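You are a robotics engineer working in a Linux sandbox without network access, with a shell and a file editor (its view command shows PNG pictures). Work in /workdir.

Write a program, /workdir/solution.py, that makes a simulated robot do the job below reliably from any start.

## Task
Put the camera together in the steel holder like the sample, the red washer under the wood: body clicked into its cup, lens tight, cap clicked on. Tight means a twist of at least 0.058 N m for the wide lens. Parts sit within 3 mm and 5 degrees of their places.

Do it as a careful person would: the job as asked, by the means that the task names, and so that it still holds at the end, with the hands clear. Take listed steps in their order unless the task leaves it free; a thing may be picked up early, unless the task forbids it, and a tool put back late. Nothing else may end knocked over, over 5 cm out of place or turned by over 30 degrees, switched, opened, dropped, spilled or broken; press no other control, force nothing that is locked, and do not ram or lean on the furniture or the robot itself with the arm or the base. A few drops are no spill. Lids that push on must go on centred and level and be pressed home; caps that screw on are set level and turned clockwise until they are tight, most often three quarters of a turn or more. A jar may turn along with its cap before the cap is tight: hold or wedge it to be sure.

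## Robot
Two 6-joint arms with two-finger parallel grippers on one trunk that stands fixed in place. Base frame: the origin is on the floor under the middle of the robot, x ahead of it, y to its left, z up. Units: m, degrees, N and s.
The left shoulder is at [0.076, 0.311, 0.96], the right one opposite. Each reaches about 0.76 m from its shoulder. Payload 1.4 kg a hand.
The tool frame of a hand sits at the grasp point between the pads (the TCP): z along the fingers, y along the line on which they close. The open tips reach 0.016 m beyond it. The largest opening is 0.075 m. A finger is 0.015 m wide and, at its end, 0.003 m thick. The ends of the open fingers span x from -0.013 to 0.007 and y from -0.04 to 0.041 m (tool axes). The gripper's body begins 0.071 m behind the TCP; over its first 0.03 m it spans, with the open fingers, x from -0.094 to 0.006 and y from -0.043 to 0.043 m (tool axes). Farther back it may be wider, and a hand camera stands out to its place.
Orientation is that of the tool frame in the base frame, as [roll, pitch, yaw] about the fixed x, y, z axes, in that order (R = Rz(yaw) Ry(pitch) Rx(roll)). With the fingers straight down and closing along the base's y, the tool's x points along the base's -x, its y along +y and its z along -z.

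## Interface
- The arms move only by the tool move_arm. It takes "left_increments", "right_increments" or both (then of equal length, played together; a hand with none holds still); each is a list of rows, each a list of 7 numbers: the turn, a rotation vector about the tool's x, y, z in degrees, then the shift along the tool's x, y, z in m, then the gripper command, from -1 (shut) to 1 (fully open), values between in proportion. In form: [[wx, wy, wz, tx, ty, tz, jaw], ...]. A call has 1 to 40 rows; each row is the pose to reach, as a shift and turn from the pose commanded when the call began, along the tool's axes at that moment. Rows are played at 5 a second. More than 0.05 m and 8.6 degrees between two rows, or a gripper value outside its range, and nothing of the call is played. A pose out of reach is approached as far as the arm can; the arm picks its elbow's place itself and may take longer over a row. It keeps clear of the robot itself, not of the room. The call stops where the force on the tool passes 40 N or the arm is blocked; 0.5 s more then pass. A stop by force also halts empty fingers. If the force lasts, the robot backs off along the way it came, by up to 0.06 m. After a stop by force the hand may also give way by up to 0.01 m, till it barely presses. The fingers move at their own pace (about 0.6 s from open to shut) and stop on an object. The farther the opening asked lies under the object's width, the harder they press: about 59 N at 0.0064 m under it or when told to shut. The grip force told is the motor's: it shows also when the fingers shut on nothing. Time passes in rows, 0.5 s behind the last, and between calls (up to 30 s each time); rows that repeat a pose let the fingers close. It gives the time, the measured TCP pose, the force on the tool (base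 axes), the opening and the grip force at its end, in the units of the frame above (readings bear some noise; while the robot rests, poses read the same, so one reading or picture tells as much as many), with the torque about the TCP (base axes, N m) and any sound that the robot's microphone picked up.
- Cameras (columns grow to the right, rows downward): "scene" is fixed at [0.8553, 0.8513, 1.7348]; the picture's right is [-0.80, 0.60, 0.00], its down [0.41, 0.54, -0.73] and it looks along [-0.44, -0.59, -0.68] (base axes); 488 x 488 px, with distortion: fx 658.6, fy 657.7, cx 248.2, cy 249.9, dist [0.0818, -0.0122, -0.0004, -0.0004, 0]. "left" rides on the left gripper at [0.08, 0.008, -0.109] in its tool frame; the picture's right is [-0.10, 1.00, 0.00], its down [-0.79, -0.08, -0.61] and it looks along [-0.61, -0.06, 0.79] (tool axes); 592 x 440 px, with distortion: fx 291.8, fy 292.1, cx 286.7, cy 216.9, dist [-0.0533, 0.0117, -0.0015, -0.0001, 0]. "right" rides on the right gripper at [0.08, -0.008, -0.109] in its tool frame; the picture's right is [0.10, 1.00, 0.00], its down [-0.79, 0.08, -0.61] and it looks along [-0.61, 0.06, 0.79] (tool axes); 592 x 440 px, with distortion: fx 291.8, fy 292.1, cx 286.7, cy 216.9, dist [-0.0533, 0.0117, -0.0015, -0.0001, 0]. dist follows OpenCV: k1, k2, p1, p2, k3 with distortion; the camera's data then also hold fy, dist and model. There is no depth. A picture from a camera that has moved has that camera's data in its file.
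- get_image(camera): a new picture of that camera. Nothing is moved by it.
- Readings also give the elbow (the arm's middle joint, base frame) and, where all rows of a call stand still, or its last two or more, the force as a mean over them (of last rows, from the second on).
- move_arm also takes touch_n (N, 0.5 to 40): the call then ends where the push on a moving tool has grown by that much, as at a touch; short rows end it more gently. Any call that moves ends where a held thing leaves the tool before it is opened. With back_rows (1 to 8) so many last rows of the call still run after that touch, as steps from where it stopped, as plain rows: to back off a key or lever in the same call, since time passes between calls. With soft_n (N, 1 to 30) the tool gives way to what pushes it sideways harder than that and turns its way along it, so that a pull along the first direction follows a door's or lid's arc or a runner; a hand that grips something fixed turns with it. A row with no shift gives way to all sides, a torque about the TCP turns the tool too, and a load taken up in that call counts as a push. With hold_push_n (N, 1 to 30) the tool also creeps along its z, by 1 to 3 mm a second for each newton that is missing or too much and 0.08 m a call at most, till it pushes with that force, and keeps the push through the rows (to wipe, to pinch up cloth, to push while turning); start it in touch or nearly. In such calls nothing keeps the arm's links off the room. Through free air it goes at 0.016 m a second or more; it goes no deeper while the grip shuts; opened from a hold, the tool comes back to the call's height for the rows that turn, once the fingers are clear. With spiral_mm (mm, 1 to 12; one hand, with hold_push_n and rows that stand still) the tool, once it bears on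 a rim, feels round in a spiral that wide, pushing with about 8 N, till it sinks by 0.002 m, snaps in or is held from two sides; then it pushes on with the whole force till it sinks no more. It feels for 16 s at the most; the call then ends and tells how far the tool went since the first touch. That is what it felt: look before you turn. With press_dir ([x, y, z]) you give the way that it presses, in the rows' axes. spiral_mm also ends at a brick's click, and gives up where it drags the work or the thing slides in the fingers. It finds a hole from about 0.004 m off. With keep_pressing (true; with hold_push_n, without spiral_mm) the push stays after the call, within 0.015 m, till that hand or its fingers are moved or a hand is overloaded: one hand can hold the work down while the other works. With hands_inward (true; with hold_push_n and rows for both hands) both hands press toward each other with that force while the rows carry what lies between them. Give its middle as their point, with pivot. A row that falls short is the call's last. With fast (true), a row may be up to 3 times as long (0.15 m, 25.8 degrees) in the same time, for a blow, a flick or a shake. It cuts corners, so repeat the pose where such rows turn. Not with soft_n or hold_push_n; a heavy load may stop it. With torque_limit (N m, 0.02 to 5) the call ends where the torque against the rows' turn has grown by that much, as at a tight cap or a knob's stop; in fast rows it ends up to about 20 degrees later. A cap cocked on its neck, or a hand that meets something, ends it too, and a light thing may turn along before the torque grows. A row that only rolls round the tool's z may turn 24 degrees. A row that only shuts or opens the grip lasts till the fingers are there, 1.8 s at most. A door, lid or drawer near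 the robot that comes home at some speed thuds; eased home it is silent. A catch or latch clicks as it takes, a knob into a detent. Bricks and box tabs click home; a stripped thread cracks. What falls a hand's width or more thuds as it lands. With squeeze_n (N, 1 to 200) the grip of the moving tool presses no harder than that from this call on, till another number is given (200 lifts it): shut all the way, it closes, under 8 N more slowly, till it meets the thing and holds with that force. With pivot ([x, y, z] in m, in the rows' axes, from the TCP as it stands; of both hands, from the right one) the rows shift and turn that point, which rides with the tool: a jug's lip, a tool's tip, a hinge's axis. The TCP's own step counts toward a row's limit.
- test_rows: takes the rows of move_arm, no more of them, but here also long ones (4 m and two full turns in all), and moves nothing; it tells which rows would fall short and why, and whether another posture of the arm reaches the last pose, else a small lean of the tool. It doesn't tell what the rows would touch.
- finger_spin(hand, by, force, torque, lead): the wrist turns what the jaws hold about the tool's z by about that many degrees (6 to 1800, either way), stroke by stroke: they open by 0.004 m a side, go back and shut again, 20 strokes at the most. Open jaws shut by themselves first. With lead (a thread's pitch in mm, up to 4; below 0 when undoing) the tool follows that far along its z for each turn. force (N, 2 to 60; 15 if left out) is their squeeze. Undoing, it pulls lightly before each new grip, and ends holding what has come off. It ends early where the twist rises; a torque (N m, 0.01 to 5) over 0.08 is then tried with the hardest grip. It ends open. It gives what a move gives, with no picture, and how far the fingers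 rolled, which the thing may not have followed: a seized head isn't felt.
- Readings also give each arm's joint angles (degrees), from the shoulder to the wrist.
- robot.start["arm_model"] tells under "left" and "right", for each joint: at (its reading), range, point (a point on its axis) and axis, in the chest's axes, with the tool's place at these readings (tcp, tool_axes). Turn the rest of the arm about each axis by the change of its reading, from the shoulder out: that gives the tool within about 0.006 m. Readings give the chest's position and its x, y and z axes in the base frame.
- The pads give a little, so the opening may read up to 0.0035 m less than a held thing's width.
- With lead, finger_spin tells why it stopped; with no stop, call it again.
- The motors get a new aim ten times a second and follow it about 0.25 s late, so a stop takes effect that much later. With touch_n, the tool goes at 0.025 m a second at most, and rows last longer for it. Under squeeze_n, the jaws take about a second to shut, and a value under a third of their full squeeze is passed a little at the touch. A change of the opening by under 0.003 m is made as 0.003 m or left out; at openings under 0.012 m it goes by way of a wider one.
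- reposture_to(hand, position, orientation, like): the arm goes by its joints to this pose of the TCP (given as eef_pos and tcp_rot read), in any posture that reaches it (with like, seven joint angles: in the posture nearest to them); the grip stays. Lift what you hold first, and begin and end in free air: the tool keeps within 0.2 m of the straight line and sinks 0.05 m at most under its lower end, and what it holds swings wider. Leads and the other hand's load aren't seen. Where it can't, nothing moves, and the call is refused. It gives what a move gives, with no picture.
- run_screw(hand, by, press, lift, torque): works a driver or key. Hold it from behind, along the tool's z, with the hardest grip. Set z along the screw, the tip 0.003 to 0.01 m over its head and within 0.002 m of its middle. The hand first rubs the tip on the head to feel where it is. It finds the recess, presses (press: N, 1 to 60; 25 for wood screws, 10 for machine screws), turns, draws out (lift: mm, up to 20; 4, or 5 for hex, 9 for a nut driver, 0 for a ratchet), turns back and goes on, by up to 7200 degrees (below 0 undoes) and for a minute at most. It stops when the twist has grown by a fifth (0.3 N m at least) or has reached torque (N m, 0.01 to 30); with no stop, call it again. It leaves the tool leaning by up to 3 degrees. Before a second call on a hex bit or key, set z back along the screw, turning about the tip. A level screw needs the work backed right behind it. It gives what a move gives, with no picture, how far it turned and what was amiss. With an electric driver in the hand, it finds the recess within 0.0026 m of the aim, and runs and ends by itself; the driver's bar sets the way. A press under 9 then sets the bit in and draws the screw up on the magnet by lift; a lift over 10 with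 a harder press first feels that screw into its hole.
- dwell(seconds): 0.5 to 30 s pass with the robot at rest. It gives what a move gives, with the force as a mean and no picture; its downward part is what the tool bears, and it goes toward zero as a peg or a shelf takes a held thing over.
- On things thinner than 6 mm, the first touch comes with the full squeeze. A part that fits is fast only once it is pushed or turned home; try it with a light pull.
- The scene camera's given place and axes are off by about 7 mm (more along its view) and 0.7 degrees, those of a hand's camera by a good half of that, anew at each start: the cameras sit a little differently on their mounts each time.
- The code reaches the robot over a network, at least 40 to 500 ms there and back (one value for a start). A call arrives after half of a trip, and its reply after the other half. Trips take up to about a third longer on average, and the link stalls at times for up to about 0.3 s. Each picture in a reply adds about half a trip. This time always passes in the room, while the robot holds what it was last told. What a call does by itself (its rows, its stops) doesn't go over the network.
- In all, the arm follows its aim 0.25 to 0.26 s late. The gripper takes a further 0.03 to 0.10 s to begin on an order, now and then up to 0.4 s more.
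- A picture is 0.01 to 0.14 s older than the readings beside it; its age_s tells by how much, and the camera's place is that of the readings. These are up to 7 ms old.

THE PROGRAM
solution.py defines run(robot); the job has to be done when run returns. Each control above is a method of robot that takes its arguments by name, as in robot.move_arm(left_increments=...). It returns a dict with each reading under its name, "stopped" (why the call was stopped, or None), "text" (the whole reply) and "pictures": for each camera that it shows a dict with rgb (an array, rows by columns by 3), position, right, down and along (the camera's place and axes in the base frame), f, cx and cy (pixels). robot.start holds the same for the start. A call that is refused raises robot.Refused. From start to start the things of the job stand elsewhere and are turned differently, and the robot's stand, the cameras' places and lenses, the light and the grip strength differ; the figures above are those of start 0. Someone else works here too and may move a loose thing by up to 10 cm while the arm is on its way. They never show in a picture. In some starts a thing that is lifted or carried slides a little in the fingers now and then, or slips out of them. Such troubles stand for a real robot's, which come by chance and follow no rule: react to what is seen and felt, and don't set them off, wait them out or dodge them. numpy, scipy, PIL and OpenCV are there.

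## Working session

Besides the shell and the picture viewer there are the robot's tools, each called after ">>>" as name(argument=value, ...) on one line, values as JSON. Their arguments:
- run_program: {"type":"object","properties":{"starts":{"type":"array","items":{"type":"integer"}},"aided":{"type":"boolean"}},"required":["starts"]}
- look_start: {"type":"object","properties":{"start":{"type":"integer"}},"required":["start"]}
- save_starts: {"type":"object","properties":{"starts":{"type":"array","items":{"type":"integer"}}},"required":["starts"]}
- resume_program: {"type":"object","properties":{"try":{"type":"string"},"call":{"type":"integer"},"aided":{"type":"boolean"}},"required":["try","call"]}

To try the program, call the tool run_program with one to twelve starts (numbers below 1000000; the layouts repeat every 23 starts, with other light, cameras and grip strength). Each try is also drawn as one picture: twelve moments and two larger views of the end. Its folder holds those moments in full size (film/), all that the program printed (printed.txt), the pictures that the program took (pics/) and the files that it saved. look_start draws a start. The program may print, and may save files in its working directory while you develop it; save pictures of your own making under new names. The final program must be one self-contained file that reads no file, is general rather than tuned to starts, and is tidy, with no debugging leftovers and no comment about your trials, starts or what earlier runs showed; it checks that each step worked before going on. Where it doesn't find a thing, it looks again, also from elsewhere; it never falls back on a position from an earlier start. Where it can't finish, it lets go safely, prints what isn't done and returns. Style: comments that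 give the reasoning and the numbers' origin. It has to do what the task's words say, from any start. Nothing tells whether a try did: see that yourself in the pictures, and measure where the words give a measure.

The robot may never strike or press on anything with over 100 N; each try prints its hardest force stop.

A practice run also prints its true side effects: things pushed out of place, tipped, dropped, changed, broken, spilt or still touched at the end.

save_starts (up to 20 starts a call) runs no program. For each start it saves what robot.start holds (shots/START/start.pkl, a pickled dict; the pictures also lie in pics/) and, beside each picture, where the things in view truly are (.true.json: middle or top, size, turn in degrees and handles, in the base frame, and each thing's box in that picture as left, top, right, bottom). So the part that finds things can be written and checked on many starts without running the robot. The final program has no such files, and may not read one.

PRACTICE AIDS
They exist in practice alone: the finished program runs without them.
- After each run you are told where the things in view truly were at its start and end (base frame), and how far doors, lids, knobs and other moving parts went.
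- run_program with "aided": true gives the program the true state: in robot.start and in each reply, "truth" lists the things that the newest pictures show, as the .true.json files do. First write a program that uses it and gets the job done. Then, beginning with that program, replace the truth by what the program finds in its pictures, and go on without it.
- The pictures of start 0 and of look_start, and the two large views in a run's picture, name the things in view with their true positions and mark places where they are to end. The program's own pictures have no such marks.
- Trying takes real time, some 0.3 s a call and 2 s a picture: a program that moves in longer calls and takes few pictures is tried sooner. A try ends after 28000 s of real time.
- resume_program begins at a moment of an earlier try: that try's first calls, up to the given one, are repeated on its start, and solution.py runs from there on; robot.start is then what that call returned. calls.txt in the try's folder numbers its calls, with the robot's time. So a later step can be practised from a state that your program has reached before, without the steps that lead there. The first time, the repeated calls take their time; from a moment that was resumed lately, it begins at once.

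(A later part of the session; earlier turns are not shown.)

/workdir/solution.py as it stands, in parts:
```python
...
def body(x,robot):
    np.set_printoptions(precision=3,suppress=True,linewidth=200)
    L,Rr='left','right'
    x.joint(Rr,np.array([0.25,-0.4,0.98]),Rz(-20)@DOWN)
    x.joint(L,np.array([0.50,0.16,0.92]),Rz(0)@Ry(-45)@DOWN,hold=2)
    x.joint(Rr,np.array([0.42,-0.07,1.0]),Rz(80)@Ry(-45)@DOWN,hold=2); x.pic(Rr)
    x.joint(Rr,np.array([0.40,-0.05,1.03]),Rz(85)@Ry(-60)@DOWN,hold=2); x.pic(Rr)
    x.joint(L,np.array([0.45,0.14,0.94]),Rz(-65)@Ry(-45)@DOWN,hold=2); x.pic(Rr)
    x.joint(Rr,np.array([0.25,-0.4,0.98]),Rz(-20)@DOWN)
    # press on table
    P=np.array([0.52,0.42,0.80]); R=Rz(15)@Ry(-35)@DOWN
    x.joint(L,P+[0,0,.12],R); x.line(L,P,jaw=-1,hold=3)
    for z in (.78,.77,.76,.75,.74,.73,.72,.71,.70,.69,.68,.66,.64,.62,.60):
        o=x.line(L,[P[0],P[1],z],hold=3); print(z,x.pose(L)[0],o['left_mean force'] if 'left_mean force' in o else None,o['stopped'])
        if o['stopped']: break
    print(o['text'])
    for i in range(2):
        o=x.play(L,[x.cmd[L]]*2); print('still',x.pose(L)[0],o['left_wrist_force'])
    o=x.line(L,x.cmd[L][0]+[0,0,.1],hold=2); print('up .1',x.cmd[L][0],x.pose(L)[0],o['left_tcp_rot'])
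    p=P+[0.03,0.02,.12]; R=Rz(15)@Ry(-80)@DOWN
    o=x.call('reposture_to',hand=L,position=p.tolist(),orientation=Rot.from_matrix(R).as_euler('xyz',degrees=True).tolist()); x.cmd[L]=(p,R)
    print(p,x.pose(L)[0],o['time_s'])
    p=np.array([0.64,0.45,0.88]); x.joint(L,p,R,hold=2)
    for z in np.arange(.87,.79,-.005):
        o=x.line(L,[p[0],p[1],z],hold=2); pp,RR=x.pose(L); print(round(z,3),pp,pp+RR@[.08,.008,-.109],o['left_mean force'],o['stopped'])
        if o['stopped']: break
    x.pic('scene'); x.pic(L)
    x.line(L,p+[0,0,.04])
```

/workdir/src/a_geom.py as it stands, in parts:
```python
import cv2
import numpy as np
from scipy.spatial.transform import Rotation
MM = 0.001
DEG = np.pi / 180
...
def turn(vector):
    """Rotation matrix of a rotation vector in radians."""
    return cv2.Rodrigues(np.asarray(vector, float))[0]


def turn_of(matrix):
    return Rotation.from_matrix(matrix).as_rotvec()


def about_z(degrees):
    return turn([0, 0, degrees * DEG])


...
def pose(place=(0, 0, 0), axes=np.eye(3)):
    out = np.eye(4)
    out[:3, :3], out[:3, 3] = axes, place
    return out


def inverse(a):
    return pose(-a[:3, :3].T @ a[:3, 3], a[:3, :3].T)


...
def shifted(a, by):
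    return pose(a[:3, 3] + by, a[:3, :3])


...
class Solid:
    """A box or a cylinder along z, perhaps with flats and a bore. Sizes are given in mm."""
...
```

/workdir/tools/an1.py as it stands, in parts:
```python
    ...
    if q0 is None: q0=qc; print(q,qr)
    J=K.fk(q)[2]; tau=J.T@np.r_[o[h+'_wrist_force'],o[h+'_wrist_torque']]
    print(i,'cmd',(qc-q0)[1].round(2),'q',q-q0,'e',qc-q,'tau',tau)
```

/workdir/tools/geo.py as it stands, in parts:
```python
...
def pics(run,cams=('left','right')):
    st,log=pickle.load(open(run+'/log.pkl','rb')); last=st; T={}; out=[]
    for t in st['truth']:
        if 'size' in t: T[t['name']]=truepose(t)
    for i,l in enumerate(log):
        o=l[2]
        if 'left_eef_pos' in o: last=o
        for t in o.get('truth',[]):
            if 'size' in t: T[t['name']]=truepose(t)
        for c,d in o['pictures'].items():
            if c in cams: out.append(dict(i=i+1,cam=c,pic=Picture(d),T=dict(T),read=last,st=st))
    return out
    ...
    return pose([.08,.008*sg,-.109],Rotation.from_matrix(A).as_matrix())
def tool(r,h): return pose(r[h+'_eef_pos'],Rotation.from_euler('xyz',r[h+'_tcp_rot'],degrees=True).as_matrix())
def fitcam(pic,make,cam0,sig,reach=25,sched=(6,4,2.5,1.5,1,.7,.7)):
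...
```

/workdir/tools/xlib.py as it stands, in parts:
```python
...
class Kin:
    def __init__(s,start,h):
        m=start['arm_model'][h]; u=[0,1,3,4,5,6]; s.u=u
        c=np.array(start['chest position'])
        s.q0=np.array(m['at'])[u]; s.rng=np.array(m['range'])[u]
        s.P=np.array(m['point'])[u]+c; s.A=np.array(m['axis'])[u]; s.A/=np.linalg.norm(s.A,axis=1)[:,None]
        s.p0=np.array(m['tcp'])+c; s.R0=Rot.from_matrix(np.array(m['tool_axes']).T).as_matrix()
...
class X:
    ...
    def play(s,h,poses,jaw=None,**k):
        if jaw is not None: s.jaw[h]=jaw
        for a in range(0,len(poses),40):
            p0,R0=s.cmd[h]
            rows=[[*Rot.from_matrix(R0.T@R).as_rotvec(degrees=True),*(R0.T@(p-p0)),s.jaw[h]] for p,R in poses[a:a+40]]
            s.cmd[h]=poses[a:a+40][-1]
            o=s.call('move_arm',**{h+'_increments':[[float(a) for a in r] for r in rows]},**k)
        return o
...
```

View /workdir/view/m.png

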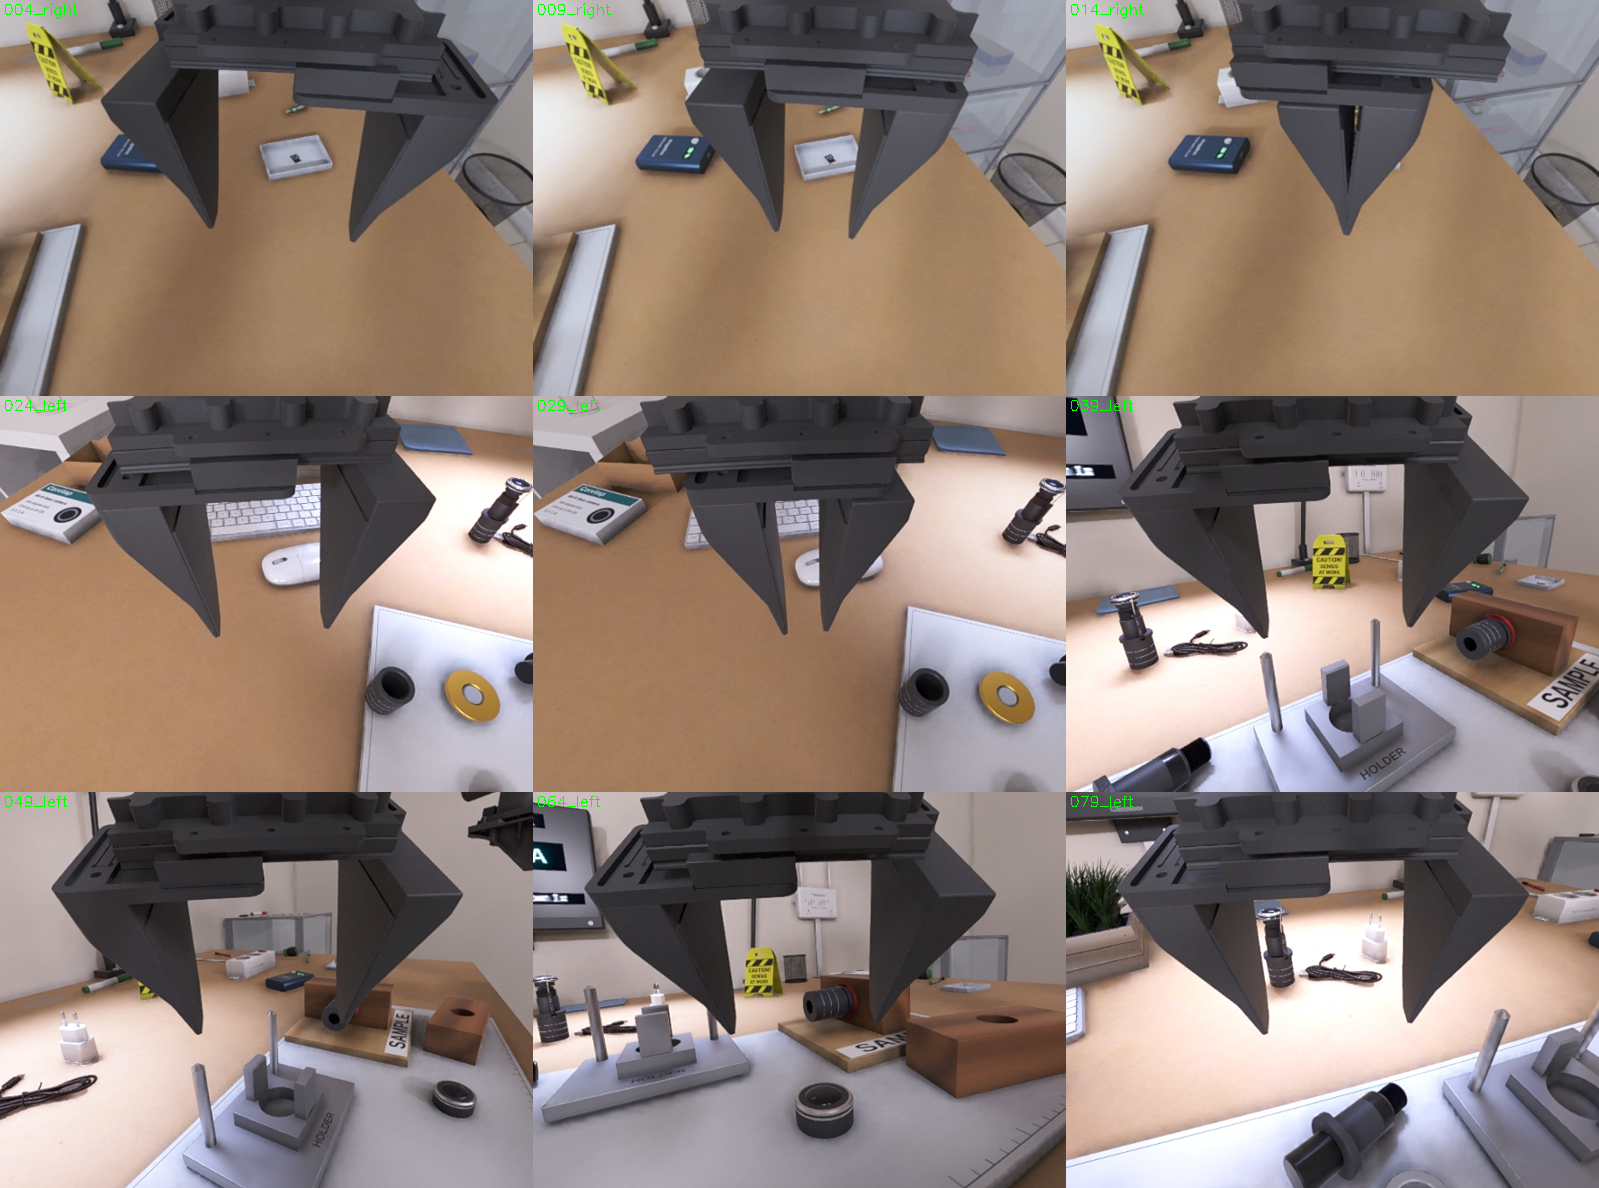

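```bash
cd /workdir; cat > src/b_kit.py <<'E'


# ---------------------------------------------------------------- the kit
# Sizes (mm) were measured by fitting these shapes to close pictures. A part's origin is the middle of its
# lower face as it sits in the finished camera; the board's and the holder's lie in the board's top face.

TABLE_HEIGHT = 0.750
BOARD_HEIGHT = 0.758

SHAPES = {
    "cup": [Solid("dark", 0.1, 35.4, r=15.4), Solid("black", 35.3, 35.5, r=10.9), Solid("black", 0, 0.2, r=6.5)],
    "body": [Solid("dark", 0, 23, r=9.9), Solid("dark", 23, 27.9, r=17.25, hy=15.4),
             Solid("dark", 27.9, 62.4, r=11), Solid("black", 62.4, 78, r=8.2)],
    "washer": [Solid("red", 0, 4, r=19, bore=11.7)],
    "wood": [Solid("wood", 0, 35, hx=25, hy=55, bore=12.2)],
    "plate": [Solid("brass", 0, 4, r=23, bore=9)],
    "lens": [Solid("dark", 0, 12.2, r=14.8), Solid("steel", 12.2, 14, r=14.6, traced=False),
             Solid("dark", 14, 14.2, r=13)],
    "cap": [Solid("blue", 0, 11.6, r=17.3)],
}
# The parts in the order of assembly, each with the height of its origin in the holder (from the sample).
SEATS = {"cup": 12, "body": 25, "washer": 53, "wood": 57, "plate": 92, "lens": 96, "cap": 106}
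# The two rings are kept on short posts on the board, 7 mm up.
POSTS = {"washer": (-55, 205), "plate": (40, 210)}
POST_HEIGHT = 7


def seat(name):
    """A part's pose in the holder. The flats of the body's flange face the two uprights."""
    return pose([0, 0, SEATS[name] * MM], about_z(90 if name == "body" else 0))


def sample_shape():
    """The finished camera, lying on its own base with its wood (middle 74.5 mm up the stack) on edge."""
    lying = pose(np.array([12.2, -6.5, 34.7]) * MM, turn([90 * DEG, 0, 0]) @ about_z(90)) @ pose([0, 0, -74.5 * MM])
    solids = [Solid("pale", 0, 9.4, hx=70, hy=70)]
    for name in SEATS:
        for solid in map(copy.copy, SHAPES[name]):
            solid.frame, solid.traced = lying @ seat(name) @ solid.frame, name == "wood"
            solids.append(solid)
    return solids


SHAPES["sample"] = sample_shape()
SHAPES["holder"] = ([Solid("steel", 0, 12, hx=42, hy=60), Solid("steel", 12, 24.3, hx=25, hy=25, bore=16)]
                    + [Solid("steel", 24.3, 52.7, hx=3.9, hy=9.9, at=(x, 0)) for x in (-20.15, 20.15)]
                    + [Solid("steel", 12, 72, r=3.55, at=(30, y)) for y in (-45, 45)])
SHAPES["board"] = [Solid("white", -8, 0, hx=125, hy=300), Solid("steel", 0, 24, r=16, bore=11.2, at=(40, 115)),
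                   Solid("steel", 0, 10.9, r=11, at=POSTS["washer"], traced=False),
                   Solid("steel", 0, 10.9, r=8.3, at=POSTS["plate"], traced=False)]
# Where the holder and the sample belong on the board; the pictures correct it.
FIXTURES = {"holder": (60, 0), "sample": (48, -190)}
E
cat > src/c_arm.py <<'E'


# ---------------------------------------------------------------- the arms
# Joints here are: base turn, shoulder, elbow, wrist pitch, wrist swing, roll (degrees). Link sizes and ranges
# are those of robot.start["arm_model"]. The elbow's lower limit is raised to where the arm is straight.

SIDES = {"left": 1, "right": -1}
UPPER_ARM, FOREARM, WRIST_LINK = 0.264, np.array([0.245, 0, 0.06]), 0.074
TCP_FROM_WRIST = np.array([0.044, 0, 0.1663])
STRAIGHT_ELBOW = np.arctan2(FOREARM[2], FOREARM[0]) / DEG
JOINT_RANGE = np.array([(-110, 110), (-88, 118), (STRAIGHT_ELBOW, 175), (-88, 88), (-88, 88), (-118, 118)])
DOWN = np.diag([-1.0, 1, -1])
OPEN = 0.075


def spins(axis, degrees):
    """Rotation matrices about one coordinate axis, for any array of angles."""
    angle = np.asarray(degrees, float) * DEG
    out = np.zeros(angle.shape + (3, 3))
    i, j = (axis + 1) % 3, (axis + 2) % 3
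    out[..., axis, axis] = 1
    out[..., i, i] = out[..., j, j] = np.cos(angle)
    out[..., j, i], out[..., i, j] = np.sin(angle), -np.sin(angle)
    return out


def leaning(towards, lean):
    """Tool axes with the fingers lifted by lean from straight down towards a heading, closing level."""
    return spins(2, towards) @ spins(1, -np.asarray(lean)) @ DOWN


def chain(base, joints):
    """The tool's pose, and a point and the direction of each joint's axis, for any array of postures."""
    q1, q2, q3, q4, q5, q6 = np.moveaxis(np.asarray(joints, float), -1, 0)
    plane = spins(2, q1)
    shoulder = base + 0.02 * plane[..., 0]
    elbow = shoulder + UPPER_ARM * (plane @ spins(1, q2))[..., 2]
    wrist = elbow + plane @ spins(1, q2 + q3 - 90) @ FOREARM
    pitched = plane @ spins(1, q2 + q3 + q4 - 180)
    cross = wrist - WRIST_LINK * pitched[..., 2]
    axes = pitched @ spins(0, q5) @ spins(2, q6) @ DOWN
    points = np.stack([shoulder - 0.02 * plane[..., 0], shoulder, elbow, wrist, cross, cross], -2)
    lines = np.stack([plane[..., 2]] + 3 * [plane[..., 1]] + [pitched[..., 0], -axes[..., 2]], -2)
    return pose(cross + axes @ TCP_FROM_WRIST, axes), points, lines


def joint_rates(base, joints):
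    """The tool's twist (6 rows) for one degree of each joint (6 columns)."""
    tool, points, lines = chain(base, joints)
    return np.vstack([np.cross(lines, tool[:3, 3] - points).T, lines.T]) * DEG


def solve_joints(base, tools):
    """The elbow-up posture for any array of tool poses; a pose out of reach gives a straight elbow."""
    cross = tools[..., :3, 3] - tools[..., :3, :3] @ TCP_FROM_WRIST - base
    q1 = np.arctan2(cross[..., 1], cross[..., 0]) / DEG
    wrist = spins(2, -q1) @ tools[..., :3, :3] @ DOWN
    pitch = np.arctan2(wrist[..., 0, 2], wrist[..., 2, 2])
    out = np.hypot(cross[..., 0], cross[..., 1]) - 0.02 + WRIST_LINK * np.sin(pitch)
    up = cross[..., 2] + WRIST_LINK * np.cos(pitch)
    fore = np.linalg.norm(FOREARM)
    bend = np.arccos(np.clip((out ** 2 + up ** 2 - UPPER_ARM ** 2 - fore ** 2) / (2 * UPPER_ARM * fore), -1, 1))
    q2 = (np.arctan2(out, up) - np.arctan2(fore * np.sin(bend), UPPER_ARM + fore * np.cos(bend))) / DEG
    q3 = bend / DEG + STRAIGHT_ELBOW
    return np.stack([q1, q2, q3, pitch / DEG + 180 - q2 - q3, -np.arcsin(np.clip(wrist[..., 1, 2], -1, 1)) / DEG,
                     np.arctan2(wrist[..., 1, 0], wrist[..., 1, 1]) / DEG], -1)


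def leeway(joints):
    """Degrees to the nearest joint limit. Near straight, the elbow's degrees buy little reach and count less."""
    room = np.minimum(joints - JOINT_RANGE[:, 0], JOINT_RANGE[:, 1] - joints)
    room[..., 2] = 0.7 * (room[..., 2] - 14)
    return room.min(-1)


class Arm:
    """Drives one arm in joint space. Friction keeps each joint at rest within a band round its command, so the
    command leads by the band's edge in the direction of travel; the edges are learnt from every move."""

    # Command less reading (degrees) at which a joint just moves down (first row) or up (second row).
    BAND = np.array([(-0.28, -1.2, -0.65, -0.55, -0.45, -0.45), (0.28, 0.85, 0.65, 0.35, 0.45, 0.45)])
    # N m per degree, from pressing on the table: 80 N m/rad at the three large joints, 14 at the wrist.
    STIFFNESS = np.array([80, 80, 80, 14, 14, 14]) * DEG
    # The base joint's gear has this much play (degrees) to either side, which its reading doesn't show.
    PLAY = 0.165

    def __init__(self, robot, side):
        self.robot, self.side = robot, side
        self.base = np.array(robot.start["chest position"]) + [0.06, 0.3 * SIDES[side], 0]
        self.band, self.lag = self.BAND.copy(), 0.0
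        self.opening, self.sounds = OPEN, ""
        self.take(robot.start)
        self.command = self.read

    def take(self, reply):
        side = self.side
        self.read = pose(reply[side + "_eef_pos"],
                         Rotation.from_euler("xyz", reply[side + "_tcp_rot"], degrees=True).as_matrix())
        self.joints = solve_joints(self.base, self.read)
        self.width = reply[side + "_width"]
        self.force = np.array(reply.get(side + "_mean force", reply[side + "_wrist_force"]))

    def lead(self):
        return solve_joints(self.base, self.command) - self.joints

    def play(self, postures, **options):
        """One call through the commanded postures. Gives the reason if it was stopped."""
        poses = chain(self.base, postures)[0]
        steps = inverse(self.command) @ poses
        jaw = np.full(len(steps), np.clip(2 * self.opening / OPEN - 1, -1, 1))
        rows = np.c_[turn_of(steps[:, :3, :3]) / DEG, steps[:, :3, 3], jaw]
        reply = self.robot.move_arm(**{self.side + "_increments": rows.tolist()}, **options)
        self.take(reply)
        self.sounds += " ".join(line for line in reply["text"].lower().split("\n") if "sound" in line)
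        self.command = self.read if reply["stopped"] else poses[-1]
        return reply["stopped"]

    def jump(self, joints):
        """Goes to a posture by the robot's own means, which also fixes the command in absolute terms."""
        goal, before = chain(self.base, joints)[0], self.joints[0]
        angles = Rotation.from_matrix(goal[:3, :3]).as_euler("xyz", degrees=True)
        self.take(self.robot.reposture_to(hand=self.side, position=goal[:3, 3].tolist(), orientation=angles.tolist()))
        self.command = goal
        self.lag = np.clip(self.lag + self.joints[0] - before, -self.PLAY, self.PLAY)

    def follow(self, way, pace, push=None, **options):
        """Moves through a list of postures, easing in and out, at most pace m a row (1 degree counts as 4 mm).
        push adds the lead that makes the tool press with that force (base axes)."""
        way = np.vstack([self.joints, way])
        tools = chain(self.base, way)[0]
        turns = Rotation.from_matrix(tools[1:, :3, :3] @ tools[:-1, :3, :3].transpose(0, 2, 1)).magnitude() / DEG
        lengths = np.maximum(np.linalg.norm(np.diff(tools[:, :3, 3], axis=0), axis=1), 4 * MM * turns)
        run = np.r_[0, np.cumsum(lengths + 1e-7)]
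        # A cosine profile peaks at 1.57 times its mean; 34 rows of a call's 40 are left for the way itself.
        count = int(np.ceil(1.57 * run[-1] / pace)) + 2
        marks = np.linspace(0, run[-1], count // 34 + 2)
        for start, end in zip(marks, marks[1:]):
            share = (1 - np.cos(np.linspace(0, np.pi, count // (len(marks) - 1) + 2)[1:])) / 2
            part = np.stack([np.interp(start + (end - start) * share, run, column) for column in way.T], 1)
            stopped = self.lead_through(part, push, options)
            if stopped:
                return stopped
        return None

    def lead_through(self, way, push, options):
        before = self.joints
        steps = np.diff(np.vstack([before, way]), axis=0)
        moving = np.abs(steps).sum(0) > 0.04
        # The first row takes up the slack, so that all joints set off together. Idle joints rest mid-band.
        steps, way = np.vstack([steps[:1], steps, steps[-1:]]), np.vstack([before, way, way[-1:]])
        leads = np.where(moving, np.where(steps > 0, self.band[1], self.band[0]), self.band.mean(0))
        if push is not None:
            torque = joint_rates(self.base, way[-1])[:3].T @ push / DEG
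            leads = leads + np.outer(np.linspace(0, 1, len(way)), torque / self.STIFFNESS)
        stopped = self.play(within_row_limits(solve_joints(self.base, self.command), way + leads), **options)
        for step in np.diff(np.r_[way[:-3, 0], self.joints[0]]):
            self.lag = np.clip(self.lag + step, -self.PLAY, self.PLAY)
        self.last = moving, (steps[-1] > 0).astype(int), before
        return stopped

    def learn_band(self):
        """After a move through free air the lead that remains is the band's edge. A change of load shifts both
        edges alike, so the other edge follows by half. A joint that stuck shows only a lower bound."""
        moving, upward, before = self.last
        for j in np.flatnonzero(moving):
            error = np.clip(self.lead()[j] - self.band[upward[j], j], -0.5, 0.5)
            self.band[upward[j], j] += 0.5 * error
            self.band[1 - upward[j], j] += 0.15 * error

    def set_fingers(self, opening, **options):
        """Opens or shuts while all joints rest mid-band."""
        self.opening = opening
        return self.play([self.joints + self.band.mean(0)] * 3, **options)


def within_row_limits(start, postures):
    """Halves any step that a reversal of the leads has made too long for one row."""
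    out = [start]
    for posture in postures:
        step = posture - out[-1]
        long = np.abs(step[:3]).max() > 3.5 or np.abs(step[1:4].sum()) + np.abs(step[[0, 4, 5]]).max() > 7.5
        out += [out[-1] + step / 2, posture] if long else [posture]
    return np.array(out[1:])
E
python3 - <<'E'
import re
s=open('/workdir/src/a_geom.py').read()
s=s.replace("import cv2\n","import copy\nimport itertools\n\nimport cv2\n",1)
s=s.replace('''    out = np.eye(4)
    out[:3, :3], out[:3, 3] = axes, place
    return out
''','''    """One pose, or an array of them."""
    out = np.zeros(np.broadcast_shapes(np.shape(place)[:-1], np.shape(axes)[:-2]) + (4, 4))
    out[..., :3, :3], out[..., :3, 3], out[..., 3, 3] = axes, place, 1
    return out
''')
s=s.replace('''    return pose(a[:3, 3] + by, a[:3, :3])''','''    return pose(a[..., :3, 3] + by, a[..., :3, :3])''')
open('/workdir/src/a_geom.py','w').write(s)
E
python3 - <<'E'
import pickle
st,log=pickle.load(open('/workdir/runs/010_start3/log.pkl','rb'))
print(st['arm_model']['left']['range'], st['chest position'])
for l in log[:60]:
    t=l[2]['text']
    if l[2].get('stopped') or 'ound' in t: print(l[0],l[2]['stopped'],'|',t[:900]); print('--')
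print(log[3][2]['text'][:1500])
print(st['pictures']['left']['position'],st['pictures']['left']['right'])
E
```

```text
[[-148.0, 173.0], [-88.0, 118.0], [0.0, 0.0], [2.0, 175.0], [-88.0, 88.0], [2.0, 178.0], [-118.0, 118.0]] [-0.0, 0.0, 0.9599]
move_arm stopped in row 3 (left hand): the force on the tool passed its limit at 41 N (the readings are from after the stop); the commanded pose is now the measured one | time_s: 42.9
left_eef_pos: [0.5224, 0.4196, 0.7673]
left_tcp_rot: [180.0, 35.0, -165.5]
left_wrist_force: [-0.2, 1.1, 2.6]
left_mean force: [-21.59, -6.35, 33.36]
left_wrist_torque: [0.02, 0.08, 0.02]
left_width: 0.0
left_gripper_force: 0.1
left_joint angles: [-14.5, 40.4, 0.0, 106.2, -1.6, 90.0, 0.0]
left_elbow: [0.245, 0.348, 1.161]
right_eef_pos: [0.2544, -0.4005, 0.979]
right_tcp_rot: [179.5, 0.1, 160.6]
right_wrist_force: [-0.4, 0.5, -0.4]
right_mean force: [1.15, -0.79, 0.39]
right_wrist_torque: [-0.05, 0.0, -0.01]
right_width: 0.075
right_gripper_force: 0.0
right_joint angles: [-26.3, -2.2, 0.0, 107.0, 75.1, 89.5, -6.9]
right_elbow: [0.069, -0.3038, 1.2241]
left joints allow a turn about the tool's z of: [120.0, -120.0]
chest position: [-0.0001, -0.0001, 0.9599]
chest axes: [[1.0, 0.0, 0.0], [0.0, 1.0, 0.0], [0.0, 0.0, 1.0]]
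stops so far: 1, the hardest at 41 N
stopped in row 3 (l
--
taken
[0.1734 0.483  1.1356] [0.0937 0.9955 0.0139]
```

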